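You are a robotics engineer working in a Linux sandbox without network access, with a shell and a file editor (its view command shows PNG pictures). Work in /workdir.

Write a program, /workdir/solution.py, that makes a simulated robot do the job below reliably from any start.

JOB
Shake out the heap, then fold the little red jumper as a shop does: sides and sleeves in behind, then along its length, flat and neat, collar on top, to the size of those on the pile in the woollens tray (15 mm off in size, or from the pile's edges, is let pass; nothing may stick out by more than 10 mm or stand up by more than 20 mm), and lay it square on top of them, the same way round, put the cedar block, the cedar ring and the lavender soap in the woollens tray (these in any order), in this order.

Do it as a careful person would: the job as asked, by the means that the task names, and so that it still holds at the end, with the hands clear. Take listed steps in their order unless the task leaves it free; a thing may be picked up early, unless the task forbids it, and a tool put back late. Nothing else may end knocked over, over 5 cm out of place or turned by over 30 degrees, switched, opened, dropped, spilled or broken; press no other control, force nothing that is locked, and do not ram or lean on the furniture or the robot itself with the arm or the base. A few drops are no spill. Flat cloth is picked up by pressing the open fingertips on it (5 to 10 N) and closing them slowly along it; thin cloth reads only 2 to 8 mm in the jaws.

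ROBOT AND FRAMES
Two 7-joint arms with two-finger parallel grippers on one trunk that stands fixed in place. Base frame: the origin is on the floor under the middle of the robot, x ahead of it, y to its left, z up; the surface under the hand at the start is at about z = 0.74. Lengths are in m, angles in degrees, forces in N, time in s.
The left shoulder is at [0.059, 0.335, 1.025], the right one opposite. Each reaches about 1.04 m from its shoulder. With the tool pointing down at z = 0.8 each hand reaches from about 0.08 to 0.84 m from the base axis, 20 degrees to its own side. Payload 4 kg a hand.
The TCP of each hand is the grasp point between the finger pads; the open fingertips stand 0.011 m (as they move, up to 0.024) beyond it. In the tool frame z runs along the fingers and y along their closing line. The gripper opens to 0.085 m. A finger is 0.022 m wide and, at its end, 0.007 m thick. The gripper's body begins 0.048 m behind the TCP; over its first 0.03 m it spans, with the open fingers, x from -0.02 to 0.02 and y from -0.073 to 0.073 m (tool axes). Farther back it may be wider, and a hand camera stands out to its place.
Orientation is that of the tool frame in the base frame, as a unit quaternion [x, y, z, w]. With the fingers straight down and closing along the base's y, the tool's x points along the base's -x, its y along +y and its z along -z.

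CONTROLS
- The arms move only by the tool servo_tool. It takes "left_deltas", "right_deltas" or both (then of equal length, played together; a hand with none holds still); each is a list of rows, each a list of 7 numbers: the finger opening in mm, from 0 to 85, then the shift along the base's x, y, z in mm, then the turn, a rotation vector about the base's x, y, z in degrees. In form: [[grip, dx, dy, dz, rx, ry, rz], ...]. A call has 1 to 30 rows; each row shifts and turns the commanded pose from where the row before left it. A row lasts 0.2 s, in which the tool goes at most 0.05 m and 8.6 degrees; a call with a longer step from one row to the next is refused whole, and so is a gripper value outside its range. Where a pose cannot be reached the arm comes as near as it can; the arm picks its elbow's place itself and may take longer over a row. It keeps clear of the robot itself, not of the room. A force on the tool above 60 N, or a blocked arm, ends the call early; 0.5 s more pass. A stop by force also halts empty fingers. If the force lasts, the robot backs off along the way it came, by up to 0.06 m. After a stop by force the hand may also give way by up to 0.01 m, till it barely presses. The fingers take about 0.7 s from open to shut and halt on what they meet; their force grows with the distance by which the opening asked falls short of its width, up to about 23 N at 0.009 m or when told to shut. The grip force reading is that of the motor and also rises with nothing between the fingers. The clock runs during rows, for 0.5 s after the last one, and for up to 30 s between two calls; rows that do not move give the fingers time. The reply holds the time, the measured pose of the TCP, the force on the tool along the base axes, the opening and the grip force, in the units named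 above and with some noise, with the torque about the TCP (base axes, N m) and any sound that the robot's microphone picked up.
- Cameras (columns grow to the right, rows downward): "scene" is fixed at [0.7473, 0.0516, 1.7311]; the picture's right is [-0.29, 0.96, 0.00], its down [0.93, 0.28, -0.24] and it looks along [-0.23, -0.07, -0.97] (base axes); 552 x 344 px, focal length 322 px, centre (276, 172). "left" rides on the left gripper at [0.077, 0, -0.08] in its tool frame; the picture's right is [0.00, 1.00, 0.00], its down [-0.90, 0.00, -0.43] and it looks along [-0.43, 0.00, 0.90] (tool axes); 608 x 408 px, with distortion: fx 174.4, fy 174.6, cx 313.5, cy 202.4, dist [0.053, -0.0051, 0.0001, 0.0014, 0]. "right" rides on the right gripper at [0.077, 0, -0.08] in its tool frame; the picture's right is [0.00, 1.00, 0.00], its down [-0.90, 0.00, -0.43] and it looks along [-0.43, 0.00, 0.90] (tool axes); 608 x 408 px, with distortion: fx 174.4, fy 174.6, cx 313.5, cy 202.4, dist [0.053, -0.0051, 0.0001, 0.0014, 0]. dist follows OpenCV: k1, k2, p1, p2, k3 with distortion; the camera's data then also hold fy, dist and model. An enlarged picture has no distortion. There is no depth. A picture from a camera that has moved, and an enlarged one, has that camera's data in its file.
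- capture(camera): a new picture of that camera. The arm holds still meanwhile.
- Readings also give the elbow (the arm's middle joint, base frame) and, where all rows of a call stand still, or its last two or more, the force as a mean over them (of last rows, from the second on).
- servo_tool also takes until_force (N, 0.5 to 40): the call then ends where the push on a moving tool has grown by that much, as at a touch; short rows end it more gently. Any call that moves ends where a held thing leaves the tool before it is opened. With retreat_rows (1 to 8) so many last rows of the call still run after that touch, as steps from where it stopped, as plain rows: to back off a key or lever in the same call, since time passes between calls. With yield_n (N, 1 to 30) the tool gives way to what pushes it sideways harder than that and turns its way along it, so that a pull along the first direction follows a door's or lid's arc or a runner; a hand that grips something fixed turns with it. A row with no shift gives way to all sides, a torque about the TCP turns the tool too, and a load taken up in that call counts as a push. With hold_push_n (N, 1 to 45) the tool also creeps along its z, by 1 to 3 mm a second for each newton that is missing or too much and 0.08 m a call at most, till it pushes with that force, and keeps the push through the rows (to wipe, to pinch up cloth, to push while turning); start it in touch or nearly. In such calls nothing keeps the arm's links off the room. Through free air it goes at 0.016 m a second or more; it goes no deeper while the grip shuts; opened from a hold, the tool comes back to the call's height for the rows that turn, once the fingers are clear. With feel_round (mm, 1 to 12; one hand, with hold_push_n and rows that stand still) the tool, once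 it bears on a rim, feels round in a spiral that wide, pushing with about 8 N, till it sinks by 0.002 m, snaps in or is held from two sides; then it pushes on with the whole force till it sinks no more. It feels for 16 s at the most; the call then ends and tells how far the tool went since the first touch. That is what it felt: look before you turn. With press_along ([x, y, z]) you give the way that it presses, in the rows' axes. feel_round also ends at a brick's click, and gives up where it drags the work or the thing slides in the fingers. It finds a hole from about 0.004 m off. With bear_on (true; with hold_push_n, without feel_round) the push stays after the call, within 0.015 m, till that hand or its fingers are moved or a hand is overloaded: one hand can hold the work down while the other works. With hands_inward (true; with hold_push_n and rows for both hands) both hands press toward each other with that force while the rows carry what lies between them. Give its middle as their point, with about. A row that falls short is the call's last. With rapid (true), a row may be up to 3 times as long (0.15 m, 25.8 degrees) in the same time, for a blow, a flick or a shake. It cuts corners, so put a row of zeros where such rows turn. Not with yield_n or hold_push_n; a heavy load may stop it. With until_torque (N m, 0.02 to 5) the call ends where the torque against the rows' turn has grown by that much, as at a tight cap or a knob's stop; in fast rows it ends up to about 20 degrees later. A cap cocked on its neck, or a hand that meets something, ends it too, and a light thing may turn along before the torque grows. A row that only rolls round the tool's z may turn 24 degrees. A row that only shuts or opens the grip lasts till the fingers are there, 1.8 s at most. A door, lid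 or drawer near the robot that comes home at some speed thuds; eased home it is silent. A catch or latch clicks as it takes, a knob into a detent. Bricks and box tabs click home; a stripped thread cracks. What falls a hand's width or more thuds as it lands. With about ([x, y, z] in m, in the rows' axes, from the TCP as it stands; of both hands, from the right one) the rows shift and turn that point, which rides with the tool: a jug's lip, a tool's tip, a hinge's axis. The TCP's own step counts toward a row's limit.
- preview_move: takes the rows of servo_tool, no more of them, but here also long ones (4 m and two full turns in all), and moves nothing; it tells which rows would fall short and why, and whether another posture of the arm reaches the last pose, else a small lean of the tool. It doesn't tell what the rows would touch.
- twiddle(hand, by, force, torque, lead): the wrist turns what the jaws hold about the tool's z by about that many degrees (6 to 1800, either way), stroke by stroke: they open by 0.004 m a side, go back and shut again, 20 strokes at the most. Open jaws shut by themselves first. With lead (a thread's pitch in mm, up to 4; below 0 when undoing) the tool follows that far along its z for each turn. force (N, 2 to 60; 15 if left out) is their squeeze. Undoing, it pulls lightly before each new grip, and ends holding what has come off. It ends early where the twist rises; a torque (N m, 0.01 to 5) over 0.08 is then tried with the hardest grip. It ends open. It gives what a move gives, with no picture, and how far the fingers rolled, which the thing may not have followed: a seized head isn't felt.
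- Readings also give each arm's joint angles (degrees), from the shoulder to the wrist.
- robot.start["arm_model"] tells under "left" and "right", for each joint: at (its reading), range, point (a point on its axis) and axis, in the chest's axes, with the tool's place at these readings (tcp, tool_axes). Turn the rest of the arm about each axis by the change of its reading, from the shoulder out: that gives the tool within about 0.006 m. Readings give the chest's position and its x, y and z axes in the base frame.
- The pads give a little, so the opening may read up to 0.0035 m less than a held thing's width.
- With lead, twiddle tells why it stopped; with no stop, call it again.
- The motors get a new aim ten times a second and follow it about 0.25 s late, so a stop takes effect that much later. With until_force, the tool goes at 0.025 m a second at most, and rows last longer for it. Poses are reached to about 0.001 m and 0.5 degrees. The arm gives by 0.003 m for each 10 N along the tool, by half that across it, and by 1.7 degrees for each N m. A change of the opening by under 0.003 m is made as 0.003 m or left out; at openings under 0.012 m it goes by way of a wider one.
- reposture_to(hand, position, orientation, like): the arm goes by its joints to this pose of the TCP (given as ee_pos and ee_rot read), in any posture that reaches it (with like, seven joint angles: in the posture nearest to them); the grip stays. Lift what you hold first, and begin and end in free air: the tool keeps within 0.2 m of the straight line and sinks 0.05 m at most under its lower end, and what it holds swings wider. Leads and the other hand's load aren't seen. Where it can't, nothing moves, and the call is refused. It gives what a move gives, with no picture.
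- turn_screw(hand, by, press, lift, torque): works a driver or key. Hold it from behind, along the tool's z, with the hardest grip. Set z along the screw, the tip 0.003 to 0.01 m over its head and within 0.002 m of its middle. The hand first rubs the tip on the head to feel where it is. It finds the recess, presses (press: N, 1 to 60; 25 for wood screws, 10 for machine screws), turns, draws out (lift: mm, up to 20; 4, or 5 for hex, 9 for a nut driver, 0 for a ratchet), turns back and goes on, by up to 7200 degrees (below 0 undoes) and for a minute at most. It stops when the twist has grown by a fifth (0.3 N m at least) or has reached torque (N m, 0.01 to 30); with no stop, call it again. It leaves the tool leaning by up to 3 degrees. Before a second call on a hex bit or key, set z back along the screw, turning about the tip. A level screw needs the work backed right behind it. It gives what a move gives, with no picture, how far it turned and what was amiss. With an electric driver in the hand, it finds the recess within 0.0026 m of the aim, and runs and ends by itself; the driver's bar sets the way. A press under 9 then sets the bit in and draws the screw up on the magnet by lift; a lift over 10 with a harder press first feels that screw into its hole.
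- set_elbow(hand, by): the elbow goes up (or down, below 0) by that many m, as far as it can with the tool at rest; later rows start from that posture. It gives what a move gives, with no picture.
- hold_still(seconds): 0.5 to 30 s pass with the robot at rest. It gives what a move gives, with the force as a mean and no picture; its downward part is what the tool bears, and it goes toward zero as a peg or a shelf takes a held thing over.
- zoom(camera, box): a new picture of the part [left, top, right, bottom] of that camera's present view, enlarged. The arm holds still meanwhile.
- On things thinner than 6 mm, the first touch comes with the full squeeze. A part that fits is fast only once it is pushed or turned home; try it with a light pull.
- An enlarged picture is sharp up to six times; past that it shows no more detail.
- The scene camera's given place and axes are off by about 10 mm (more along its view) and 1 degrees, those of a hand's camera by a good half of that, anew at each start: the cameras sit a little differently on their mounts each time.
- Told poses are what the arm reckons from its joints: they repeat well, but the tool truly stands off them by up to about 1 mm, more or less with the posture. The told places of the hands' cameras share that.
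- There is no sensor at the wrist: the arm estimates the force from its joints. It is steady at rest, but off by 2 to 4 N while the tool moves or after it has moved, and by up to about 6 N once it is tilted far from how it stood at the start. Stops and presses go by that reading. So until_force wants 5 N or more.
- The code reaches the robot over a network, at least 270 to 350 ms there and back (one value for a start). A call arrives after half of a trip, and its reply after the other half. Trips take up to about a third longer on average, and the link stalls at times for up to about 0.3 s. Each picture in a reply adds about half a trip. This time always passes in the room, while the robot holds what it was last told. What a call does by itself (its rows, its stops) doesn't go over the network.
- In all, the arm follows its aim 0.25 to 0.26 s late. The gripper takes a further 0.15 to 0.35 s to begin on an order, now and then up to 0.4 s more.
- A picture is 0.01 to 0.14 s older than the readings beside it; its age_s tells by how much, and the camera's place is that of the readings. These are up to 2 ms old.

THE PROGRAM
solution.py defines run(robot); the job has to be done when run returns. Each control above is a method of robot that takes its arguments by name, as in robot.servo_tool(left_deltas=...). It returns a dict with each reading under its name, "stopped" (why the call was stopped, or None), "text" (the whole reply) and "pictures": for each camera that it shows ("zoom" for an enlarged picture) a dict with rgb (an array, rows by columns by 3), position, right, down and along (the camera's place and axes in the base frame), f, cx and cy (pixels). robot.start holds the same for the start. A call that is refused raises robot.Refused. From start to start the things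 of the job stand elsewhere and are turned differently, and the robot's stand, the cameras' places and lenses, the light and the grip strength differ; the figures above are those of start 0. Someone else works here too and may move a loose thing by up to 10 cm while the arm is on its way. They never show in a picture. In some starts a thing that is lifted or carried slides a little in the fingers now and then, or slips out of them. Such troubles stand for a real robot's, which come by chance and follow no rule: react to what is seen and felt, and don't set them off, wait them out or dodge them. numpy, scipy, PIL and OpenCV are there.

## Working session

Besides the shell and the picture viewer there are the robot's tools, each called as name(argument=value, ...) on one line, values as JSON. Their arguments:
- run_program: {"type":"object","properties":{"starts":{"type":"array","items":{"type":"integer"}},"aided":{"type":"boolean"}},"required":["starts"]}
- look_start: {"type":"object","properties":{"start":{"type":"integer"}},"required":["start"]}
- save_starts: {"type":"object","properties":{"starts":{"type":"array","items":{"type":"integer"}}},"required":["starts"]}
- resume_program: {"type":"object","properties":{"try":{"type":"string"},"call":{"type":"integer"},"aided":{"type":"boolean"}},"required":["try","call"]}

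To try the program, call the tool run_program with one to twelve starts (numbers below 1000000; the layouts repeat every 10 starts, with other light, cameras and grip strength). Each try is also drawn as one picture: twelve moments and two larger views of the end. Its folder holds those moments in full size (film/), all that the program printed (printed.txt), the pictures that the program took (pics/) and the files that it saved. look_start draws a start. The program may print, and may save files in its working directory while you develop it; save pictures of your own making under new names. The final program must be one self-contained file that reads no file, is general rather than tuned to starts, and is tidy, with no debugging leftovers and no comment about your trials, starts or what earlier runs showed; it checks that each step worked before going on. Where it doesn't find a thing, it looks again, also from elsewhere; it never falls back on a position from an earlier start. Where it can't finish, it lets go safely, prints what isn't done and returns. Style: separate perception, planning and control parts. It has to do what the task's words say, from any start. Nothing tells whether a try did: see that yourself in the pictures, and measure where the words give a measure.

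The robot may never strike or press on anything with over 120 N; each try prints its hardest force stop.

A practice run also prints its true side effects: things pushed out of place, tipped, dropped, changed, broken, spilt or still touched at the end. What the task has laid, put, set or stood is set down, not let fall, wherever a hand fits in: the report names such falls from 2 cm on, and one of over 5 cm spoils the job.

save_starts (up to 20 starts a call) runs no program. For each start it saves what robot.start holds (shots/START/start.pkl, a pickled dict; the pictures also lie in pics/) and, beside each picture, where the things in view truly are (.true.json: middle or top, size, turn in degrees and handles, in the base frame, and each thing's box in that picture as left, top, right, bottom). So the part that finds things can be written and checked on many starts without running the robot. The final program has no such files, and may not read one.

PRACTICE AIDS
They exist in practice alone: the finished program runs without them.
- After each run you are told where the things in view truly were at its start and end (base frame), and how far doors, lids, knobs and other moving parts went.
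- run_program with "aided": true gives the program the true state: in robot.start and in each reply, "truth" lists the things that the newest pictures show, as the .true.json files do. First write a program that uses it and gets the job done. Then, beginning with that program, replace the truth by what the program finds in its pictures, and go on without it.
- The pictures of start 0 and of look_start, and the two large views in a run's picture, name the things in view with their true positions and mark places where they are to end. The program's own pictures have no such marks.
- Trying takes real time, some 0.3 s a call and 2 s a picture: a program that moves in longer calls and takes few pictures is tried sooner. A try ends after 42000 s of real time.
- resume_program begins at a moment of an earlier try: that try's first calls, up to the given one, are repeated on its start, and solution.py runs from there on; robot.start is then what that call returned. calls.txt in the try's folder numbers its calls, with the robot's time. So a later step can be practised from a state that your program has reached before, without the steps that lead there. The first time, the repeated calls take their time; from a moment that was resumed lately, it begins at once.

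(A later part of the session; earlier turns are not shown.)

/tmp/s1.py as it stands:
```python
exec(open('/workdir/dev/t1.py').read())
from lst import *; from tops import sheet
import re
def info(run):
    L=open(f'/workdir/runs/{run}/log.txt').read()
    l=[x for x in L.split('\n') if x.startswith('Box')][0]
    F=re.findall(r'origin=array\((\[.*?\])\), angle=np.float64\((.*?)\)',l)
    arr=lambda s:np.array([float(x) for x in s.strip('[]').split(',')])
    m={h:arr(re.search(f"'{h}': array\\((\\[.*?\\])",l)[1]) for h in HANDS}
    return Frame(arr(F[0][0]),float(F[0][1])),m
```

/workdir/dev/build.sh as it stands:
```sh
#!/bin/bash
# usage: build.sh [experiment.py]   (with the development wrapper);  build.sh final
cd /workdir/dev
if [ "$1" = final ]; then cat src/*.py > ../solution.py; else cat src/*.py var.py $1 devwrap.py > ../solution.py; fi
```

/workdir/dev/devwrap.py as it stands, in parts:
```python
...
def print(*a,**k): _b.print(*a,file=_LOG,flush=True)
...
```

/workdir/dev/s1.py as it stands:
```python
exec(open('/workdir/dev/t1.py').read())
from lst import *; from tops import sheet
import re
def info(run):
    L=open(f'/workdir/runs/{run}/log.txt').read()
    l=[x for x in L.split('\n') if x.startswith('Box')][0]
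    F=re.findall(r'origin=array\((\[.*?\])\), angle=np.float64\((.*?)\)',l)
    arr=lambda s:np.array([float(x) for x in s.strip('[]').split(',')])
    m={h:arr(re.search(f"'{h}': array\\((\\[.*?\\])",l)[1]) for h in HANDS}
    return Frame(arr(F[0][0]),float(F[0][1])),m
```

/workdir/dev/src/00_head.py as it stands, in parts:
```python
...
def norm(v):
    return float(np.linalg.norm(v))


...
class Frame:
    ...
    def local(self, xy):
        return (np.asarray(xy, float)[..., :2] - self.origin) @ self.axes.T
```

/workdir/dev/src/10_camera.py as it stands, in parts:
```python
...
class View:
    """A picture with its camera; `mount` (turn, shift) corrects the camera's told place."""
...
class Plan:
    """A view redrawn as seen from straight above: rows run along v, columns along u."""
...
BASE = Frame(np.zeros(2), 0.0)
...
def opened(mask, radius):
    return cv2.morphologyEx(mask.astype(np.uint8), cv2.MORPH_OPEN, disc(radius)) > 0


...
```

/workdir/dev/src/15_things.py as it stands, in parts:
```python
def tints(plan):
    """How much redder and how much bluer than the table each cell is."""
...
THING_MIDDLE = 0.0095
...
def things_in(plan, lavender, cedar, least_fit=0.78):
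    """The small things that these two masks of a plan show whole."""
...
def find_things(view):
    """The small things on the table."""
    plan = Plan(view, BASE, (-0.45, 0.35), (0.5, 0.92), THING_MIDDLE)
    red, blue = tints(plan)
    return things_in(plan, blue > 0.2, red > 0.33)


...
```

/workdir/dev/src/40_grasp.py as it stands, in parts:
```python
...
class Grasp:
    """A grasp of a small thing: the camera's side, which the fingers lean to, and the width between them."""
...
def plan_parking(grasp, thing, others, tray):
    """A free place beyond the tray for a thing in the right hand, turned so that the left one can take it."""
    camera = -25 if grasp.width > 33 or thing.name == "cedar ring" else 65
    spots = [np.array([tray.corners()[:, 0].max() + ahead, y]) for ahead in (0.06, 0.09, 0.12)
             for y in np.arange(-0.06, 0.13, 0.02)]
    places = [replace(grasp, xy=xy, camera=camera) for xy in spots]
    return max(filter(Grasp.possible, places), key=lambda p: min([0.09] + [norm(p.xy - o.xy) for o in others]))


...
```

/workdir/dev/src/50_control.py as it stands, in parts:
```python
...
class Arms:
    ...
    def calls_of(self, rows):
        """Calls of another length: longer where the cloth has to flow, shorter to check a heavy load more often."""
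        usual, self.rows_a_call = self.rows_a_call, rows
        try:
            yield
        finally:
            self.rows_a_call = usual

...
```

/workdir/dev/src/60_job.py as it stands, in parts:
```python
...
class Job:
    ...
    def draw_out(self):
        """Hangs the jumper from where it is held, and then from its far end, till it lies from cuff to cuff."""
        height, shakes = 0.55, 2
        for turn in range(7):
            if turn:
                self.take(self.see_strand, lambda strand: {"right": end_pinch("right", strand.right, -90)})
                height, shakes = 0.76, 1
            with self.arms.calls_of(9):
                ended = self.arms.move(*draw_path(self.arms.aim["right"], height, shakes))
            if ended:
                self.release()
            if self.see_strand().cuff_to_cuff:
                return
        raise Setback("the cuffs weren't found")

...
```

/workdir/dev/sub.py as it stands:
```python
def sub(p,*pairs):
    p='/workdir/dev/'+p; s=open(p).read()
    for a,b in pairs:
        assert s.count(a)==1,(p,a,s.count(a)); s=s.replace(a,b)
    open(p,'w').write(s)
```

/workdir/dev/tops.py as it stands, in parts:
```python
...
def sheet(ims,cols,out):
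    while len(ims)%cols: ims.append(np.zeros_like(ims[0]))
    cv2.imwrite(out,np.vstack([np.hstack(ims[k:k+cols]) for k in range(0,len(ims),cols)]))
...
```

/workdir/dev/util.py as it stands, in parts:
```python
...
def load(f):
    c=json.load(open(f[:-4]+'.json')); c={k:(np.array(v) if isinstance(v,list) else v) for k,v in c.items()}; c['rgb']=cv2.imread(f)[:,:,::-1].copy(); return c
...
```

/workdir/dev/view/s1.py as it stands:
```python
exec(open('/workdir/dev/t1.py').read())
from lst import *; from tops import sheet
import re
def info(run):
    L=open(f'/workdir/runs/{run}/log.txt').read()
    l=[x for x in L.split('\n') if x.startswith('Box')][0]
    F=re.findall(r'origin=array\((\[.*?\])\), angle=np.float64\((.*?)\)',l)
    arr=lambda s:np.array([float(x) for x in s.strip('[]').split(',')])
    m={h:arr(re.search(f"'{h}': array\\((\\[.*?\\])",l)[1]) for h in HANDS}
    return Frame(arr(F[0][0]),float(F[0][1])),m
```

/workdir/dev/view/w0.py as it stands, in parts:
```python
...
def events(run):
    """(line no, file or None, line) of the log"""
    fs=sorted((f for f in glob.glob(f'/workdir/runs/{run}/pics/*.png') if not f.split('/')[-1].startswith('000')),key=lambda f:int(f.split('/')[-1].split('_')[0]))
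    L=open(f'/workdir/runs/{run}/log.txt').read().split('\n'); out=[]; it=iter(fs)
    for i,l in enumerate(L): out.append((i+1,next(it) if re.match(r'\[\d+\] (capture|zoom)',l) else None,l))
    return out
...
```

run_program(starts=[200,201,202,203,204,205,206,207,208,209])

```text
start 200: the program ran to its end; ended at 78 s after 34 calls; force stops 0; side effects: none; picture: runs/023_start200/film.png
truly, at the start (base frame, m): little red jumper middle [0.471, -0.312, 0.764], its own corners (two of the hem, then the upper outer ends) [[0.484, -0.216, 0.745], [0.559, -0.398, 0.743], [0.496, -0.355, 0.748], [0.416, -0.318, 0.743]], the middle of its top edge [0.537, -0.288, 0.741], 20% lying open; cedar block middle [0.666, 0.179, 0.75], turned -82.0 degrees; woollens tray top [0.415, 0.075, 0.745], turned -88.0 degrees; cedar ring middle [0.631, -0.098, 0.748], turned 74.0 degrees; lavender soap middle [0.717, -0.227, 0.75], turned -65.0 degrees; folded jumper middle [0.435, 0.045, 0.783], turned -87.0 degrees; folded jumper middle [0.439, 0.053, 0.758], turned -90.0 degrees; woollens tray middle [0.415, 0.075, 0.751], turned -88.0 degrees
truly, at the end (base frame, m): little red jumper middle [0.471, -0.312, 0.764], its own corners (two of the hem, then the upper outer ends) [[0.484, -0.216, 0.745], [0.559, -0.398, 0.743], [0.496, -0.355, 0.748], [0.416, -0.318, 0.743]], the middle of its top edge [0.537, -0.288, 0.741], 20% lying open; cedar block middle [0.666, 0.179, 0.75], turned -82.0 degrees; woollens tray top [0.415, 0.075, 0.745], turned -88.0 degrees; cedar ring middle [0.631, -0.098, 0.748], turned 74.0 degrees; lavender soap middle [0.717, -0.227, 0.75], turned -65.0 degrees; folded jumper middle [0.435, 0.045, 0.783], turned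 -87.0 degrees; folded jumper middle [0.439, 0.053, 0.758], turned -90.0 degrees; woollens tray middle [0.415, 0.075, 0.751], turned -88.0 degrees

start 201: the program ran to its end; ended at 77 s after 34 calls; force stops 0; side effects: none; picture: runs/023_start201/film.png
truly, at the start (base frame, m): little red jumper middle [0.471, -0.312, 0.764], its own corners (two of the hem, then the upper outer ends) [[0.484, -0.216, 0.745], [0.559, -0.398, 0.743], [0.495, -0.355, 0.748], [0.416, -0.318, 0.743]], the middle of its top edge [0.537, -0.288, 0.741], 20% lying open; cedar block middle [0.66, 0.085, 0.75], turned -47.0 degrees; woollens tray top [0.418, 0.028, 0.745], turned -94.0 degrees; cedar ring middle [0.698, -0.065, 0.748], turned 66.0 degrees; lavender soap middle [0.693, 0.003, 0.75], turned -81.0 degrees; folded jumper middle [0.435, -0.004, 0.783], turned -92.0 degrees; folded jumper middle [0.444, 0.004, 0.758], turned -95.0 degrees; woollens tray middle [0.418, 0.028, 0.751], turned -94.0 degrees
truly, at the end (base frame, m): little red jumper middle [0.471, -0.312, 0.764], its own corners (two of the hem, then the upper outer ends) [[0.484, -0.216, 0.745], [0.559, -0.398, 0.743], [0.495, -0.355, 0.748], [0.416, -0.318, 0.743]], the middle of its top edge [0.537, -0.288, 0.741], 20% lying open; cedar block middle [0.66, 0.085, 0.75], turned -47.0 degrees; woollens tray top [0.418, 0.028, 0.745], turned -94.0 degrees; cedar ring middle [0.698, -0.065, 0.748], turned 66.0 degrees; lavender soap middle [0.693, 0.003, 0.75], turned -81.0 degrees; folded jumper middle [0.435, -0.004, 0.783], turned -92.0 degrees; folded jumper middle [0.444, 0.004, 0.758], turned -95.0 degrees; woollens tray middle [0.418, 0.028, 0.751], turned -94.0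 degrees

start 202: the program ran to its end; ended at 80 s after 34 calls; force stops 0; side effects: none; picture: runs/023_start202/film.png
truly, at the start (base frame, m): little red jumper middle [0.464, -0.331, 0.763], its own corners (two of the hem, then the upper outer ends) [[0.377, -0.37, 0.742], [0.375, -0.301, 0.743], [0.463, -0.256, 0.753], [0.527, -0.364, 0.745]], the middle of its top edge [0.486, -0.276, 0.742], 20% lying open; cedar block middle [0.716, 0.087, 0.75], turned -69.0 degrees; woollens tray top [0.417, 0.051, 0.745], turned -93.0 degrees; cedar ring middle [0.626, -0.067, 0.748], turned 59.0 degrees; lavender soap middle [0.699, -0.082, 0.75], turned -91.0 degrees; folded jumper middle [0.434, 0.019, 0.783], turned -92.0 degrees; folded jumper middle [0.443, 0.027, 0.758], turned -95.0 degrees; woollens tray middle [0.417, 0.051, 0.751], turned -93.0 degrees
truly, at the end (base frame, m): little red jumper middle [0.464, -0.331, 0.763], its own corners (two of the hem, then the upper outer ends) [[0.377, -0.37, 0.742], [0.375, -0.301, 0.743], [0.463, -0.256, 0.753], [0.527, -0.364, 0.745]], the middle of its top edge [0.486, -0.276, 0.742], 20% lying open; cedar block middle [0.716, 0.087, 0.75], turned -69.0 degrees; woollens tray top [0.417, 0.051, 0.745], turned -93.0 degrees; cedar ring middle [0.626, -0.067, 0.748], turned 59.0 degrees; lavender soap middle [0.699, -0.082, 0.75], turned -91.0 degrees; folded jumper middle [0.434, 0.019, 0.783], turned -92.0 degrees; folded jumper middle [0.443, 0.027, 0.758], turned -95.0 degrees; woollens tray middle [0.417, 0.051, 0.751], turned -93.0 degrees

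start 203: the program ran to its end; ended at 81 s after 34 calls; force stops 0; side effects: none; picture: runs/023_start203/film.png
truly, at the start (base frame, m): little red jumper middle [0.464, -0.33, 0.763], its own corners (two of the hem, then the upper outer ends) [[0.377, -0.369, 0.742], [0.375, -0.301, 0.743], [0.463, -0.256, 0.753], [0.527, -0.364, 0.745]], the middle of its top edge [0.486, -0.276, 0.742], 20% lying open; cedar block middle [0.713, 0.145, 0.75], turned -75.0 degrees; woollens tray top [0.429, 0.034, 0.745], turned -88.0 degrees; cedar ring middle [0.747, -0.148, 0.748], turned 127.0 degrees; lavender soap middle [0.632, -0.105, 0.75], turned -85.0 degrees; folded jumper middle [0.449, 0.005, 0.783], turned -87.0 degrees; folded jumper middle [0.453, 0.013, 0.758], turned -90.0 degrees; woollens tray middle [0.429, 0.034, 0.751], turned -88.0 degrees
truly, at the end (base frame, m): little red jumper middle [0.464, -0.33, 0.763], its own corners (two of the hem, then the upper outer ends) [[0.377, -0.369, 0.742], [0.375, -0.301, 0.743], [0.463, -0.256, 0.753], [0.527, -0.364, 0.745]], the middle of its top edge [0.486, -0.276, 0.742], 20% lying open; cedar block middle [0.713, 0.145, 0.75], turned -75.0 degrees; woollens tray top [0.429, 0.034, 0.745], turned -88.0 degrees; cedar ring middle [0.747, -0.148, 0.748], turned 127.0 degrees; lavender soap middle [0.632, -0.105, 0.75], turned -85.0 degrees; folded jumper middle [0.449, 0.005, 0.783], turned -87.0 degrees; folded jumper middle [0.453, 0.013, 0.758], turned -90.0 degrees; woollens tray middle [0.429, 0.034, 0.751], turned -88.0 degrees

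start 204: the program ran to its end; ended at 76 s after 34 calls; force stops 0; side effects: none; picture: runs/023_start204/film.png
truly, at the start (base frame, m): little red jumper middle [0.464, -0.33, 0.763], its own corners (two of the hem, then the upper outer ends) [[0.377, -0.369, 0.742], [0.375, -0.301, 0.743], [0.463, -0.256, 0.753], [0.527, -0.364, 0.745]], the middle of its top edge [0.486, -0.276, 0.742], 20% lying open; cedar block middle [0.733, 0.167, 0.75], turned -85.0 degrees; woollens tray top [0.412, 0.092, 0.745], turned -91.0 degrees; cedar ring middle [0.624, 0.024, 0.748], turned 102.0 degrees; lavender soap middle [0.7, -0.191, 0.75], turned -79.0 degrees; folded jumper middle [0.43, 0.061, 0.783], turned -89.0 degrees; folded jumper middle [0.437, 0.069, 0.758], turned -92.0 degrees; woollens tray middle [0.412, 0.092, 0.751], turned -91.0 degrees
truly, at the end (base frame, m): little red jumper middle [0.464, -0.33, 0.763], its own corners (two of the hem, then the upper outer ends) [[0.377, -0.369, 0.742], [0.375, -0.301, 0.743], [0.463, -0.256, 0.753], [0.527, -0.364, 0.745]], the middle of its top edge [0.486, -0.276, 0.742], 20% lying open; cedar block middle [0.733, 0.167, 0.75], turned -85.0 degrees; woollens tray top [0.412, 0.092, 0.745], turned -91.0 degrees; cedar ring middle [0.624, 0.024, 0.748], turned 102.0 degrees; lavender soap middle [0.7, -0.191, 0.75], turned -79.0 degrees; folded jumper middle [0.43, 0.061, 0.783], turned -89.0 degrees; folded jumper middle [0.437, 0.069, 0.758], turned -92.0 degrees; woollens tray middle [0.412, 0.092, 0.751], turned -91.0 degrees

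start 205: the program ran to its end; ended at 78 s after 34 calls; force stops 0; side effects: none; picture: runs/023_start205/film.png
truly, at the start (base frame, m): little red jumper middle [0.459, -0.317, 0.764], its own corners (two of the hem, then the upper outer ends) [[0.446, -0.414, 0.745], [0.371, -0.232, 0.743], [0.435, -0.275, 0.748], [0.514, -0.312, 0.743]], the middle of its top edge [0.393, -0.341, 0.741], 20% lying open; cedar block middle [0.635, 0.142, 0.75], turned -99.0 degrees; woollens tray top [0.413, 0.005, 0.745], turned -93.0 degrees; cedar ring middle [0.697, 0.075, 0.748], turned 53.0 degrees; lavender soap middle [0.679, -0.115, 0.75], turned -91.0 degrees; folded jumper middle [0.431, -0.026, 0.783], turned -91.0 degrees; folded jumper middle [0.439, -0.018, 0.758], turned -94.0 degrees; woollens tray middle [0.413, 0.005, 0.751], turned -93.0 degrees
truly, at the end (base frame, m): little red jumper middle [0.459, -0.317, 0.764], its own corners (two of the hem, then the upper outer ends) [[0.446, -0.414, 0.745], [0.371, -0.232, 0.743], [0.435, -0.275, 0.748], [0.514, -0.312, 0.743]], the middle of its top edge [0.393, -0.341, 0.741], 20% lying open; cedar block middle [0.635, 0.142, 0.75], turned -99.0 degrees; woollens tray top [0.413, 0.005, 0.745], turned -93.0 degrees; cedar ring middle [0.697, 0.075, 0.748], turned 53.0 degrees; lavender soap middle [0.679, -0.115, 0.75], turned -91.0 degrees; folded jumper middle [0.431, -0.026, 0.783], turned -91.0 degrees; folded jumper middle [0.439, -0.018, 0.758], turned -94.0 degrees; woollens tray middle [0.413, 0.005, 0.751], turned -93.0 degrees

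start 206: the program ran to its end; ended at 77 s after 34 calls; force stops 0; side effects: none; picture: runs/023_start206/film.png
truly, at the start (base frame, m): little red jumper middle [0.459, -0.317, 0.764], its own corners (two of the hem, then the upper outer ends) [[0.446, -0.414, 0.745], [0.371, -0.232, 0.743], [0.435, -0.275, 0.748], [0.514, -0.312, 0.743]], the middle of its top edge [0.393, -0.341, 0.741], 20% lying open; cedar block middle [0.639, 0.174, 0.75], turned -99.0 degrees; woollens tray top [0.429, 0.065, 0.745], turned -85.0 degrees; cedar ring middle [0.694, 0.072, 0.748], turned 86.0 degrees; lavender soap middle [0.692, -0.176, 0.75], turned -76.0 degrees; folded jumper middle [0.451, 0.037, 0.783], turned -84.0 degrees; folded jumper middle [0.453, 0.049, 0.758], turned -86.0 degrees; woollens tray middle [0.429, 0.065, 0.751], turned -85.0 degrees
truly, at the end (base frame, m): little red jumper middle [0.459, -0.317, 0.764], its own corners (two of the hem, then the upper outer ends) [[0.446, -0.414, 0.745], [0.371, -0.232, 0.743], [0.435, -0.275, 0.748], [0.514, -0.312, 0.743]], the middle of its top edge [0.393, -0.341, 0.741], 20% lying open; cedar block middle [0.639, 0.174, 0.75], turned -99.0 degrees; woollens tray top [0.429, 0.065, 0.745], turned -85.0 degrees; cedar ring middle [0.694, 0.072, 0.748], turned 86.0 degrees; lavender soap middle [0.692, -0.176, 0.75], turned -76.0 degrees; folded jumper middle [0.451, 0.037, 0.783], turned -84.0 degrees; folded jumper middle [0.453, 0.049, 0.758], turned -86.0 degrees; woollens tray middle [0.429, 0.065, 0.751], turned -85.0 degrees

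start 207: the program ran to its end; ended at 79 s after 34 calls; force stops 0; side effects: none; picture: runs/023_start207/film.png
truly, at the start (base frame, m): little red jumper middle [0.464, -0.331, 0.763], its own corners (two of the hem, then the upper outer ends) [[0.377, -0.37, 0.742], [0.375, -0.301, 0.743], [0.463, -0.256, 0.753], [0.527, -0.364, 0.745]], the middle of its top edge [0.486, -0.276, 0.742], 20% lying open; cedar block middle [0.706, -0.055, 0.75], turned -114.0 degrees; woollens tray top [0.442, 0.087, 0.745], turned -93.0 degrees; cedar ring middle [0.68, 0.065, 0.748], turned 74.0 degrees; lavender soap middle [0.741, -0.141, 0.75], turned -107.0 degrees; folded jumper middle [0.459, 0.055, 0.783], turned -92.0 degrees; woollens tray middle [0.442, 0.087, 0.751], turned -93.0 degrees; folded jumper middle [0.468, 0.063, 0.758], turned -95.0 degrees
truly, at the end (base frame, m): little red jumper middle [0.464, -0.331, 0.763], its own corners (two of the hem, then the upper outer ends) [[0.377, -0.37, 0.742], [0.375, -0.301, 0.743], [0.463, -0.256, 0.753], [0.527, -0.364, 0.745]], the middle of its top edge [0.486, -0.276, 0.742], 20% lying open; cedar block middle [0.706, -0.055, 0.75], turned -114.0 degrees; woollens tray top [0.442, 0.087, 0.745], turned -93.0 degrees; cedar ring middle [0.68, 0.065, 0.748], turned 74.0 degrees; lavender soap middle [0.741, -0.141, 0.75], turned -107.0 degrees; folded jumper middle [0.459, 0.055, 0.783], turned -92.0 degrees; folded jumper middle [0.468, 0.063, 0.758], turned -95.0 degrees; woollens tray middle [0.442, 0.087, 0.751], turned -93.0 degrees

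start 208: the program ran to its end; ended at 83 s after 34 calls; force stops 0; side effects: none; picture: runs/023_start208/film.png
truly, at the start (base frame, m): little red jumper middle [0.459, -0.317, 0.764], its own corners (two of the hem, then the upper outer ends) [[0.446, -0.414, 0.745], [0.371, -0.232, 0.743], [0.435, -0.275, 0.748], [0.514, -0.312, 0.743]], the middle of its top edge [0.393, -0.341, 0.741], 20% lying open; cedar block middle [0.69, 0.035, 0.75], turned -121.0 degrees; woollens tray top [0.418, 0.036, 0.745], turned -89.0 degrees; cedar ring middle [0.648, -0.092, 0.748], turned 117.0 degrees; lavender soap middle [0.737, -0.231, 0.75], turned -110.0 degrees; folded jumper middle [0.438, 0.006, 0.783], turned -87.0 degrees; folded jumper middle [0.443, 0.015, 0.758], turned -90.0 degrees; woollens tray middle [0.418, 0.036, 0.751], turned -89.0 degrees
truly, at the end (base frame, m): little red jumper middle [0.459, -0.317, 0.764], its own corners (two of the hem, then the upper outer ends) [[0.446, -0.414, 0.745], [0.371, -0.232, 0.743], [0.435, -0.275, 0.748], [0.514, -0.312, 0.743]], the middle of its top edge [0.393, -0.341, 0.741], 20% lying open; cedar block middle [0.69, 0.035, 0.75], turned -121.0 degrees; woollens tray top [0.418, 0.036, 0.745], turned -89.0 degrees; cedar ring middle [0.648, -0.092, 0.748], turned 117.0 degrees; lavender soap middle [0.737, -0.231, 0.75], turned -110.0 degrees; folded jumper middle [0.438, 0.006, 0.783], turned -87.0 degrees; light switch rocker middle [1.033, 0.1, 1.193], turned to 7.0 degrees (shut -7.0, open 7.0); folded jumper middle [0.443, 0.015, 0.758], turned -90.0 degrees; woollens tray middle [0.418, 0.036, 0.751], turned -89.0 degrees
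truly, parts that move: light switch rocker turns from -7 (shut) to 7 (open) degrees: 7 at the start, 7 to 7 on the way, 7 at the end

start 209: the program ran to its end; ended at 81 s after 34 calls; force stops 0; side effects: none; picture: runs/023_start209/film.png
truly, at the start (base frame, m): little red jumper middle [0.471, -0.312, 0.764], its own corners (two of the hem, then the upper outer ends) [[0.484, -0.216, 0.745], [0.559, -0.398, 0.743], [0.496, -0.355, 0.748], [0.416, -0.318, 0.743]], the middle of its top edge [0.537, -0.288, 0.741], 20% lying open; cedar block middle [0.661, 0.156, 0.75], turned -52.0 degrees; woollens tray top [0.422, 0.082, 0.745], turned -83.0 degrees; cedar ring middle [0.654, -0.016, 0.748], turned 75.0 degrees; lavender soap middle [0.697, -0.087, 0.75], turned -78.0 degrees; folded jumper middle [0.445, 0.054, 0.783], turned -82.0 degrees; folded jumper middle [0.447, 0.069, 0.758], turned -85.0 degrees; woollens tray middle [0.422, 0.082, 0.751], turned -83.0 degrees
truly, at the end (base frame, m): little red jumper middle [0.471, -0.312, 0.764], its own corners (two of the hem, then the upper outer ends) [[0.484, -0.216, 0.745], [0.559, -0.398, 0.743], [0.496, -0.355, 0.748], [0.416, -0.318, 0.743]], the middle of its top edge [0.537, -0.288, 0.741], 20% lying open; cedar block middle [0.661, 0.156, 0.75], turned -52.0 degrees; woollens tray top [0.422, 0.082, 0.745], turned -83.0 degrees; cedar ring middle [0.654, -0.016, 0.748], turned 75.0 degrees; lavender soap middle [0.697, -0.087, 0.75], turned -78.0 degrees; folded jumper middle [0.445, 0.054, 0.783], turned -82.0 degrees; folded jumper middle [0.447, 0.069, 0.758], turned -85.0 degrees; woollens tray middle [0.422, 0.082, 0.751], turned -83.0 degrees
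```

```bash
cd /workdir; for s in 200 201 202 203 204 205 206 207 208 209; do echo $s; grep "^things" runs/023_start$s/log.txt | sed 's/array//g;s/cedar //g;s/lavender //g' | cut -c1-200; done; ls runs/023_start200/pics | head -40
```

```text
200
things right [('soap', ([ 0.715, -0.228]), 114), ('block', ([0.666, 0.179]), 96)]
things left [('soap', ([ 0.716, -0.228]), 117), ('block', ([0.666, 0.179]), 93)]
things left [('soap', ([ 0.717, -0.228]), 114), ('ring', ([ 0.632, -0.099]), 0), ('block', ([0.666, 0.178]), 96)]
things left [('soap', ([ 0.716, -0.229]), 114), ('ring', ([ 0.631, -0.099]), 0)]
201
things right [('soap', ([0.693, 0.004]), 102), ('block', ([0.659, 0.086]), 126), ('ring', ([ 0.698, -0.066]), 0)]
things left [('soap', ([0.692, 0.003]), 99), ('block', ([0.659, 0.086]), 129), ('ring', ([ 0.698, -0.065]), 0)]
things left [('soap', ([0.692, 0.004]), 99), ('block', ([0.659, 0.086]), 129), ('ring', ([ 0.697, -0.065]), 0)]
things left [('soap', ([0.692, 0.002]), 96), ('ring', ([ 0.698, -0.066]), 0)]
202
things right [('soap', ([ 0.699, -0.082]), 90), ('ring', ([ 0.628, -0.066]), 0), ('block', ([0.717, 0.087]), 111)]
things left [('soap', ([ 0.7  , -0.082]), 87), ('ring', ([ 0.629, -0.067]), 0), ('block', ([0.717, 0.087]), 111)]
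things left [('soap', ([ 0.7  , -0.081]), 87), ('ring', ([ 0.628, -0.067]), 0), ('block', ([0.717, 0.087]), 111)]
things left [('soap', ([ 0.699, -0.082]), 84), ('ring', ([ 0.627, -0.065]), 0), ('block', ([0.717, 0.087]), 111)]
203
things right [('soap', ([ 0.632, -0.106]), 93), ('block', ([0.713, 0.146]), 105), ('ring', ([ 0.747, -0.149]), 0)]
things left [('soap', ([ 0.632, -0.105]), 96), ('block', ([0.714, 0.146]), 102), ('ring', ([ 0.748, -0.148]), 0)]
things left [('soap', ([ 0.633, -0.105]), 96), ('block', ([0.714, 0.147]), 102), ('ring', ([ 0.748, -0.148]), 0)]
things left [('soap', ([ 0.632, -0.106]), 96), ('block', ([0.714, 0.146]), 105), ('ring', ([ 0.747, -0.148]), 0)]
204
things right [('soap', ([ 0.7  , -0.191]), 102), ('ring', ([0.624, 0.025]), 0), ('block', ([0.733, 0.168]), 93)]
things left [('soap', ([ 0.7  , -0.192]), 102), ('ring', ([0.624, 0.024]), 0), ('block', ([0.733, 0.168]), 93)]
things left [('soap', ([ 0.7  , -0.192]), 99), ('ring', ([0.623, 0.024]), 0), ('block', ([0.733, 0.168]), 90)]
things left [('soap', ([ 0.7  , -0.192]), 102)]
205
things right [('soap', ([ 0.678, -0.114]), 87), ('block', ([0.636, 0.143]), 84), ('ring', ([0.698, 0.075]), 0)]
things left [('soap', ([ 0.679, -0.114]), 87), ('block', ([0.636, 0.143]), 81), ('ring', ([0.698, 0.075]), 0)]
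things left [('soap', ([ 0.678, -0.114]), 87), ('block', ([0.636, 0.143]), 84), ('ring', ([0.697, 0.074]), 0)]
things left [('soap', ([ 0.679, -0.114]), 87), ('block', ([0.637, 0.144]), 78), ('ring', ([0.698, 0.075]), 0)]
206
things right [('soap', ([ 0.693, -0.177]), 102), ('block', ([0.639, 0.174]), 84), ('ring', ([0.694, 0.071]), 0)]
things left [('soap', ([ 0.692, -0.176]), 105), ('block', ([0.638, 0.175]), 87), ('ring', ([0.694, 0.072]), 0)]
things left [('soap', ([ 0.692, -0.176]), 102), ('block', ([0.637, 0.177]), 87), ('ring', ([0.693, 0.073]), 0)]
things left [('soap', ([ 0.692, -0.177]), 102), ('ring', ([0.694, 0.07 ]), 0)]
207
things right [('soap', ([ 0.741, -0.141]), 75), ('ring', ([0.68 , 0.064]), 0), ('block', ([ 0.707, -0.055]), 69)]
things left [('soap', ([ 0.741, -0.142]), 72), ('ring', ([0.679, 0.063]), 0), ('block', ([ 0.706, -0.056]), 63)]
things left [('soap', ([ 0.74, -0.14]), 72), ('ring', ([0.677, 0.063]), 0), ('block', ([ 0.705, -0.056]), 66)]
things left [('soap', ([ 0.742, -0.141]), 72), ('ring', ([0.68 , 0.064]), 0), ('block', ([ 0.707, -0.056]), 72)]
208
things right [('soap', ([ 0.737, -0.231]), 69), ('block', ([0.691, 0.036]), 63)]
things left [('soap', ([ 0.737, -0.232]), 69), ('block', ([0.69 , 0.035]), 54)]
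things left [('soap', ([ 0.737, -0.231]), 69), ('ring', ([ 0.647, -0.092]), 0), ('block', ([0.689, 0.036]), 63)]
things left [('soap', ([ 0.738, -0.232]), 75), ('ring', ([ 0.648, -0.092]), 0), ('block', ([0.69 , 0.035]), 60)]
209
things right [('soap', ([ 0.698, -0.088]), 102), ('ring', ([ 0.656, -0.016]), 0), ('block', ([0.662, 0.157]), 123)]
things left [('soap', ([ 0.698, -0.088]), 102), ('block', ([0.661, 0.156]), 126)]
things left [('soap', ([ 0.697, -0.087]), 102), ('ring', ([ 0.654, -0.017]), 0), ('block', ([0.66 , 0.156]), 129)]
things left [('soap', ([ 0.699, -0.088]), 102), ('ring', ([ 0.657, -0.016]), 0), ('block', ([0.662, 0.157]), 129)]
000_left.json
000_left.png
000_right.json
000_right.png
000_scene.json
000_scene.png
006_left.json
006_left.png
009_left.json
009_left.png
011_left.json
011_left.png
014_left.json
014_left.png
018_right.json
018_right.png
020_right.json
020_right.png
023_right.json
023_right.png
025_right.json
025_right.png
031_left.json
031_left.png
037_right.json
037_right.png
041_left.json
041_left.png
043_left.json
043_left.png
046_left.json
046_left.png
```

```bash
cd /workdir/dev; cat /tmp/v1.py | head -40; cat util.py | head -60; grep -n "Box" ../runs/023_start200/log.txt | cut -c1-600
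```

```text
from w0 import *
# v1.py RUNNO k... : last body, last strip, packet before stowing
ims=[]
for k in sys.argv[2:]:
    run=f'{sys.argv[1]}_start{k}'; G,m=info(run); E=events(run); z=[]; B=S=None; P=[]
    for i,f,l in E:
        if f and 'zoom' in f: z.append(f)
        if l.startswith('body'): B=(z[-1],frame_of(l))
        if l.startswith('strip'): S=(z[-1],frame_of(l))
        if l.startswith('packet'): P.append((z[-2],frame_of(l)))
    if not P: continue
    a=show(Plan(View(load(B[0]),m['right']),B[1],(-.27,.27),(-.03,.51),.004,.0015))
    b=show(Plan(View(load(S[0]),m['right']),S[1],(-.13,.13),(-.02,.385),.01,.001125))
    c=show(Plan(View(load(P[-2][0]),m['left']),P[-2][1],(-.12,.12),(-.12,.12),Packet.HEIGHT,.24/360))
    ims.append(put(np.hstack([x[:360] for x in (a,b,c)]),k))
sheet(ims,2,'/tmp/a.png')
import json,cv2,numpy as np,os,sys,glob
def load(f):
    c=json.load(open(f[:-4]+'.json')); c={k:(np.array(v) if isinstance(v,list) else v) for k,v in c.items()}; c['rgb']=cv2.imread(f)[:,:,::-1].copy(); return c
sys.path.insert(0,'/workdir/dev')
from lib0 import project
def rect(c,x0,x1,y0,y1,res=0.001,z=0.745,grid=0.05,gain=1.0):
    xs=np.arange(x1,x0,-res); ys=np.arange(y1,y0,-res); X,Y=np.meshgrid(xs,ys,indexing='ij')
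    u=project(c,np.c_[X.ravel(),Y.ravel(),np.full(X.size,z)]).astype(np.float32)
    im=cv2.remap(c['rgb'][:,:,::-1],u[:,0].reshape(X.shape),u[:,1].reshape(X.shape),cv2.INTER_CUBIC)
    im=np.clip(im*gain,0,255).astype(np.uint8)
    if grid:
        for x in np.arange(np.ceil(x0/grid)*grid,x1,grid):
            r=int(round((x1-x)/res)); cv2.putText(im,f'{x:.2f}',(0,r),0,.35,(255,0,0))
            for y in np.arange(np.ceil(y0/grid)*grid,y1,grid):
                q=int(round((y1-y)/res)); cv2.drawMarker(im,(q,r),(0,255,0),cv2.MARKER_CROSS,5); cv2.putText(im,f'{y:.2f}',(q-15,10),0,.35,(255,0,0))
    return im
24:Box(frame=Frame(origin=array([0.433, 0.045]), angle=np.float64(1.4092431545956132)), size=array([0.178, 0.183])) Box(frame=Frame(origin=array([0.416, 0.075]), angle=np.float64(1.8103541561385859)), size=array([0.263, 0.284])) {'left': array([ 0.003,  0.006, -0.004, -0.003, -0.005,  0.003]), 'right': array([-0.002, -0.005,  0.004, -0.002, -0.002,  0.006])}
```

View /workdir/runs/023_start200/pics/037_right.png

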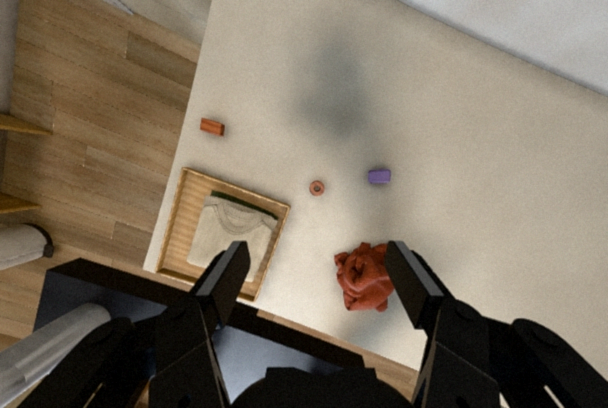

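```bash
cd /workdir/dev; cat /tmp/w0.py; cat > /tmp/r1.py <<'E'
from w0 import *
ims=[]
for run,name,xy in (('023_start200','037_right',(.631,-.098)),('023_start208',None,(.648,-.092)),('023_start202',None,(.626,-.067)),('023_start209',None,(.654,-.016))):
    fs=sorted(glob.glob(f'/workdir/runs/{run}/pics/*.png'))[-4:]
    G,m=info(run)
    for f in fs[:2]:
        v=View(load(f),m['right' if 'right' in f else 'left'])
        p=Plan(v,BASE,(-0.45,0.35),(0.5,0.92),THING_MIDDLE); red,blue=tints(p)
        c=((BASE.local(np.array(xy))-p.corner)/p.step).astype(int); s=np.s_[c[1]-35:c[1]+35,c[0]-35:c[0]+35]
        a=np.clip(p.rgb[s][...,::-1],0,255).astype(np.uint8)
        g=lambda x:np.repeat(np.clip(x*255,0,255).astype(np.uint8)[...,None],3,2)
        im=np.hstack([a,g(red[s]/0.66),g(red[s]>.33),g(opened(red[s]>.33,2)),g(red[s]>.22)])
        ims.append(cv2.resize(im,None,fx=2,fy=2,interpolation=cv2.INTER_NEAREST))
sheet(ims,2,'/tmp/a.png')
E
cd /tmp; OMP_NUM_THREADS=1 python3 r1.py
```

```text
import sys; sys.path.insert(0,'/workdir/dev'); sys.path.insert(0,'/tmp')
from s1 import *
arr=lambda s:np.array([float(x) for x in s.strip('[]').split(',')])
def events(run):
    """(line no, file or None, line) of the log"""
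    fs=sorted((f for f in glob.glob(f'/workdir/runs/{run}/pics/*.png') if not f.split('/')[-1].startswith('000')),key=lambda f:int(f.split('/')[-1].split('_')[0]))
    L=open(f'/workdir/runs/{run}/log.txt').read().split('\n'); out=[]; it=iter(fs)
    for i,l in enumerate(L): out.append((i+1,next(it) if re.match(r'\[\d+\] (capture|zoom)',l) else None,l))
    return out
def frame_of(l):
    m=re.search(r'origin=array\((\[.*?\])\), angle=(?:np.float64\()?([-\d.e]+)',l); return Frame(arr(m[1]),float(m[2]))
def packets(run):
    """per round: list of (views, frame, line)"""
    G,m=info(run); R=[]; zs=[]
    for i,f,l in events(run):
        if l.startswith('ROUND'): R.append([])
        if f and 'zoom' in f: zs.append(f)
        if l.startswith('packet'): R[-1].append((zs[-2:],frame_of(l),l))
    return R,m
def show(p,g=1.3): return np.clip(p.rgb[::-1,::-1,::-1]*g,0,255).astype(np.uint8).copy()
def put(im,t,y=14): cv2.putText(im,t,(3,y),0,.45,(255,255,0),1); return im
```

View /tmp/a.png

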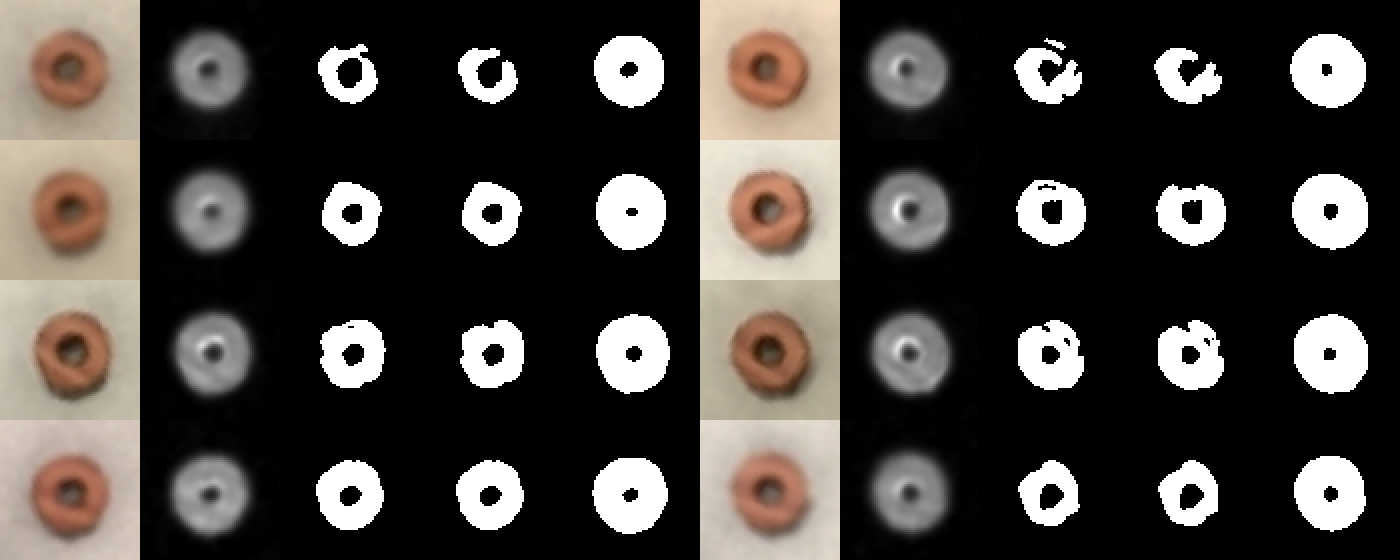

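```bash
cd /workdir/dev; cat s1.py; cat > /tmp/r2.py <<'E'
from w0 import *
TR={200:[(.666,.179),(.631,-.098),(.717,-.227)],201:[(.66,.085),(.698,-.065),(.693,.003)],202:[(.716,.087),(.626,-.067),(.699,-.082)],203:[(.713,.145),(.747,-.148),(.632,-.105)],204:[(.733,.167),(.624,.024),(.7,-.191)],205:[(.635,.142),(.697,.075),(.679,-.115)],206:[(.639,.174),(.694,.072),(.692,-.176)],207:[(.706,-.055),(.68,.065),(.741,-.141)],208:[(.69,.035),(.648,-.092),(.737,-.231)],209:[(.661,.156),(.654,-.016),(.697,-.087)]}
N=['cedar block','cedar ring','lavender soap']
res={t:dict(ok=[0,0,0],bad=[],err=[]) for t in (.33,.29,.26,.23,.2)}
for k in TR:
    run=f'023_start{k}'; G,m=info(run)
    for f in sorted(glob.glob(f'/workdir/runs/{run}/pics/*.png')):
        if 'scene' in f: continue
        v=View(load(f),m['right' if 'right' in f else 'left'])
        p=Plan(v,BASE,(-0.45,0.35),(0.5,0.92),THING_MIDDLE); red,blue=tints(p)
        for t,r in res.items():
            for x in things_in(p,blue>.2,red>t):
                i=N.index(x.name); e=norm(x.xy-TR[k][i])
                if e<.012: r['ok'][i]+=1; r['err'].append(e)
                else: r['bad'].append((k,f[-13:],x.name,x.xy.round(3)))
for t,r in res.items(): print(t,r['ok'],np.round(1000*np.percentile(r['err'],[50,90,99]),1),len(r['bad']),r['bad'][:8])
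E
cd /tmp; OMP_NUM_THREADS=1 python3 r2.py
```

```text
exec(open('/workdir/dev/t1.py').read())
from lst import *; from tops import sheet
import re
def info(run):
    L=open(f'/workdir/runs/{run}/log.txt').read()
    l=[x for x in L.split('\n') if x.startswith('Box')][0]
    F=re.findall(r'origin=array\((\[.*?\])\), angle=np.float64\((.*?)\)',l)
    arr=lambda s:np.array([float(x) for x in s.strip('[]').split(',')])
    m={h:arr(re.search(f"'{h}': array\\((\\[.*?\\])",l)[1]) for h in HANDS}
    return Frame(arr(F[0][0]),float(F[0][1])),m
0.33 [131, 128, 132] [1.1 1.8 2.9] 0 []
0.29 [138, 139, 132] [1.1 1.8 2.7] 0 []
0.26 [138, 139, 132] [1.  1.8 2.7] 0 []
0.23 [138, 139, 132] [1.  1.8 2.7] 1 [(206, '/000_left.png', 'cedar block', array([0.61, 0.27]))]
0.2 [137, 137, 132] [1.1 1.8 2.7] 2 [(201, '023_right.png', 'cedar block', array([0.693, 0.   ])), (208, '/000_left.png', 'cedar block', array([0.569, 0.269]))]
```

```bash
cd /workdir/dev; cp -r src src_022; python3 - <<'E'
from sub import sub
sub('src/15_things.py',("blue > 0.2, red > 0.33)","blue > 0.2, red > 0.27)"))
sub('src/40_grasp.py',("""    places = [replace(grasp, xy=xy, camera=camera) for xy in spots]
    return max(filter(Grasp.possible, places), key=lambda p: min([0.09] + [norm(p.xy - o.xy) for o in others]))
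""","""    places = filter(Grasp.possible, [replace(grasp, xy=xy, camera=camera) for xy in spots])
    return max(places, key=lambda p: min([0.09] + [norm(p.xy - o.xy) for o in others]), default=grasp)
"""))
sub('src/60_job.py',("""        height, shakes = 0.55, 2
        for turn in range(7):""","""        height, shakes, rows = 0.55, 2, 6
        for turn in range(7):"""),("""                height, shakes = 0.76, 1
            with self.arms.calls_of(9):""","""                height, shakes, rows = 0.76, 1, 9
            with self.arms.calls_of(rows):"""))
E
diff -r src src_022; grep -n "rows_a_call\|calls_of\|array_split" src_021/*.py; for s in 200 201 202 203 204 205 206 207 208 209 210 211; do python3 - <<E
import re
L=open('/workdir/runs/022_start$s/log.txt').read()
r=sorted([(int(b),int(a),int(n)) for n,a,b in re.findall(r'\[(\d+)\] servo n(\d+)r? (\d+)s',L)])[::-1][:6]
print($s,r)
E
done
```

```text
diff -r src/15_things.py src_022/15_things.py
74c74
<     return things_in(plan, blue > 0.2, red > 0.27)
---
>     return things_in(plan, blue > 0.2, red > 0.33)
diff -r src/40_grasp.py src_022/40_grasp.py
45,46c45,46
<     places = filter(Grasp.possible, [replace(grasp, xy=xy, camera=camera) for xy in spots])
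<     return max(places, key=lambda p: min([0.09] + [norm(p.xy - o.xy) for o in others]), default=grasp)
---
>     places = [replace(grasp, xy=xy, camera=camera) for xy in spots]
>     return max(filter(Grasp.possible, places), key=lambda p: min([0.09] + [norm(p.xy - o.xy) for o in others]))
diff -r src/60_job.py src_022/60_job.py
181c181
<         height, shakes, rows = 0.55, 2, 6
---
>         height, shakes = 0.55, 2
185,186c185,186
<                 height, shakes, rows = 0.76, 1, 9
<             with self.arms.calls_of(rows):
---
>                 height, shakes = 0.76, 1
>             with self.arms.calls_of(9):
src_021/50_control.py:14:        self.rows_a_call = 6
src_021/50_control.py:60:        calls = np.array_split(np.arange(1, len(track)), -(-(len(track) - 1) // self.rows_a_call))
src_021/50_control.py:70:        usual, self.rows_a_call = self.rows_a_call, 4
src_021/50_control.py:74:            self.rows_a_call = usual
200 [(247, 9, 49), (245, 9, 48), (235, 9, 47), (213, 3, 178), (175, 4, 179), (171, 4, 181)]
201 [(245, 9, 34), (243, 9, 36), (237, 9, 35), (202, 13, 126), (185, 5, 32), (180, 13, 128)]
202 [(245, 9, 35), (238, 4, 142), (229, 3, 140), (225, 3, 141), (213, 9, 36), (206, 4, 143)]
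203 [(246, 9, 44), (218, 9, 43), (212, 4, 286), (209, 9, 45), (188, 6, 118), (178, 6, 120)]
204 [(246, 9, 57), (215, 9, 56), (203, 3, 151), (198, 3, 150), (196, 4, 154), (195, 4, 153)]
205 [(357, 9, 46), (163, 5, 44), (156, 4, 45), (75, 3, 43), (9, 3, 24), (7, 6, 20)]
206 [(273, 9, 48), (264, 9, 47), (199, 9, 49), (193, 4, 46), (189, 6, 125), (187, 6, 126)]
207 [(343, 9, 191), (237, 9, 47), (236, 9, 48), (229, 9, 46), (200, 4, 45), (175, 9, 190)]
208 [(337, 9, 94), (254, 9, 48), (251, 9, 47), (219, 9, 93), (190, 9, 49), (183, 6, 76)]
209 [(258, 4, 168), (256, 9, 35), (235, 9, 36), (232, 9, 34), (221, 3, 164), (219, 5, 32)]
210 [(258, 9, 48), (243, 13, 152), (231, 9, 47), (201, 9, 49), (189, 6, 136), (176, 6, 388)]
211 [(268, 9, 35), (262, 9, 34), (209, 9, 36), (167, 4, 33), (157, 5, 32), (153, 3, 210)]
```

```bash
cd /workdir/dev; export OMP_NUM_THREADS=1; ./build.sh "e10.py dry0.py"; for k in 0 3; do python3 mock.py $k q 2>&1 | tail -4; done; ./build.sh final; cd ..; python3 -m pyflakes solution.py 2>&1 | head; python3 - <<'E'
import ast,re,collections
s=open('/workdir/solution.py').read(); t=ast.parse(s)
names=set()
for n in ast.walk(t):
    if isinstance(n,(ast.FunctionDef,ast.ClassDef)): names.add(n.name)
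    if isinstance(n,ast.Name) and isinstance(n.ctx,ast.Store): names.add(n.id)
    if isinstance(n,ast.Attribute) and isinstance(n.ctx,ast.Store): names.add(n.attr)
    if isinstance(n,ast.arg): names.add(n.arg)
    if isinstance(n,ast.alias): names.add(n.asname or n.name)
print([n for n in names if len(re.findall(r'\b'+re.escape(n)+r'\b',s))<2])
for f in ast.walk(t):
    if isinstance(f,ast.FunctionDef):
        used={n.id for n in ast.walk(f) if isinstance(n,ast.Name) and isinstance(n.ctx,ast.Load)}
        st={n.id for n in ast.walk(f) if isinstance(n,ast.Name) and isinstance(n.ctx,ast.Store)}|{a.arg for a in f.args.args}
        u=st-used-{'self','_'}
        if u: print(f.name,u)
print(max(map(len,s.split('\n'))),len(s.split('\n')))
print([i+1 for i,l in enumerate(s.split('\n')) if len(l)>120])
E
grep -n "open(\|print(" solution.py
```

```text
attempts 1 undone []
awake 101.05000000000003 t 409.2999999999997
attempts 1 undone []
awake 125.44999999999997 t 464.8500000000001
python3.13: No module named pyflakes
[]
126 1678
[278, 669, 671, 794, 804, 1440, 1483]
1562:            print(f"The fold didn't come out well: {'; '.join(faults)}.")
1668:            print(f"Stopped: {setback}.")
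1677:    print(f"Not done: {'; '.join(undone)}." if undone else "The job is done.")
```

```bash
cd /workdir; for i in 278 669 671 794 804 1440 1483; do sed -n ${i}p solution.py; done; cat runs/023_start200/calls.txt | head -20; cat dev/t1.py | head -20; cat dev/lst.py dev/tops.py
```

```text
        return self.frame.world([-self.size[0] / 2 - margin, self.frame.local(xy)[1]]) if self.contains(xy, margin) else xy
            "the packet is rucked up": not creased(self.cloth, self.collar, self.pile.frame, (-0.08, 0.08), (-0.075, 0.06)),
            "the packet isn't square on the pile": np.abs(np.abs(self.edges) - size / 2).max() < 0.011 and abs(self.skew) < 6,
    return {hand: replace(aim, rot=Rotation.from_euler("z", turn, degrees=True) * aim.rot) for hand, aim in aims.items()}
    return [pause(aims, 1, opening), *wider, pause(aims, 2), Step(raised(aims, 0.05, 85), 0.02), Step(raised(aims, 0.13))]
            arms.go(Step(single("right", xy, floor + 0.16, rot, 85), FAST), Step(single("right", xy, floor + 0.085, rot)))
        """Lays the jumper flat on its back by its hem; returns its frame. Drawing it out the other way turns it over."""
1 9.0 s reposture_to
2 18.0 s reposture_to
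3 20.5 s servo_tool
4 20.8 s capture
5 23.4 s servo_tool
6 23.8 s capture
7 27.1 s servo_tool
8 27.4 s capture
9 29.8 s servo_tool
10 30.1 s capture
11 33.9 s servo_tool
12 35.6 s servo_tool
13 36.0 s capture
14 38.7 s servo_tool
15 39.0 s capture
16 41.6 s servo_tool
17 42.0 s capture
18 44.1 s servo_tool
19 44.4 s capture
20 47.4 s servo_tool
import sys,glob,pickle,json,importlib.util,time
sys.path.insert(0,'/workdir/dev')
import numpy as np,cv2
from util import load
exec(''.join(open(f).read() for f in sorted(glob.glob('/workdir/dev/src/*.py'))))
np.set_printoptions(precision=3, suppress=True, linewidth=200)
def truth(s):
    T=json.load(open(glob.glob(f'/workdir/shots/{s}/pics/*scene.true.json')[0])); T=T['things'] if isinstance(T,dict) else T
    out={}
    for f in glob.glob(f'/workdir/shots/{s}/pics/*.true.json'):
        T=json.load(open(f)); T=T['things'] if isinstance(T,dict) else T
        for t in T:
            if 'folded' not in t['name'] or t['centre'][2]>0.77: out[t['name']]=t
    return out
import sys,re,glob
def pics(run):
    """list of (file, call no, following log lines) for the pictures of a run, in order"""
    fs=sorted(f for f in glob.glob(f'/workdir/runs/{run}/pics/*.png') if not f.split('/')[-1].startswith('000'))
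    L=open(f'/workdir/runs/{run}/log.txt').read().split('\n'); out=[]
    idx=[i for i,l in enumerate(L) if re.match(r'\[\d+\] (capture|zoom)',l)]
    return fs,[(L[i],L[i+1]) for i in idx]
if __name__=='__main__':
    fs,ls=pics(sys.argv[1]); print(len(fs),len(ls))
    for f in fs: print(f.split('/')[-1],end=' ')
    print()
    for l in ls: print(l[0][:24],'|',l[1][:40])
def tagged(run,tag):
    fs,ls=pics(run); return [f for f,l in zip(fs,ls) if re.match(tag,l[1])]
import sys,glob,os
from util import *
# usage: tops.py OUT cols res  files...
def top(f,res,box=(0.2,0.78,-0.72,-0.1)):
    c=load(f); im=rect(c,*box,res,0.745,0.1,1.0)
    g=im[im[:,:,2]>im[:,:,1]*1.5]
    k=min(2.5,190/max(np.percentile(g[:,2],90),1)) if len(g) else 1
    im=np.clip(im*k,0,255).astype(np.uint8)
    cv2.putText(im,f.split('/')[-3][2:]+' '+os.path.basename(f)[:3],(30,im.shape[0]-6),0,0.45,(255,0,0),1); return im
def sheet(ims,cols,out):
    while len(ims)%cols: ims.append(np.zeros_like(ims[0]))
    cv2.imwrite(out,np.vstack([np.hstack(ims[k:k+cols]) for k in range(0,len(ims),cols)]))
if __name__=='__main__':
    box=eval(os.environ.get('BOX','(0.2,0.78,-0.72,-0.1)'))
    sheet([top(f,float(sys.argv[3]),box) for f in sys.argv[4:]],int(sys.argv[2]),sys.argv[1])
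```

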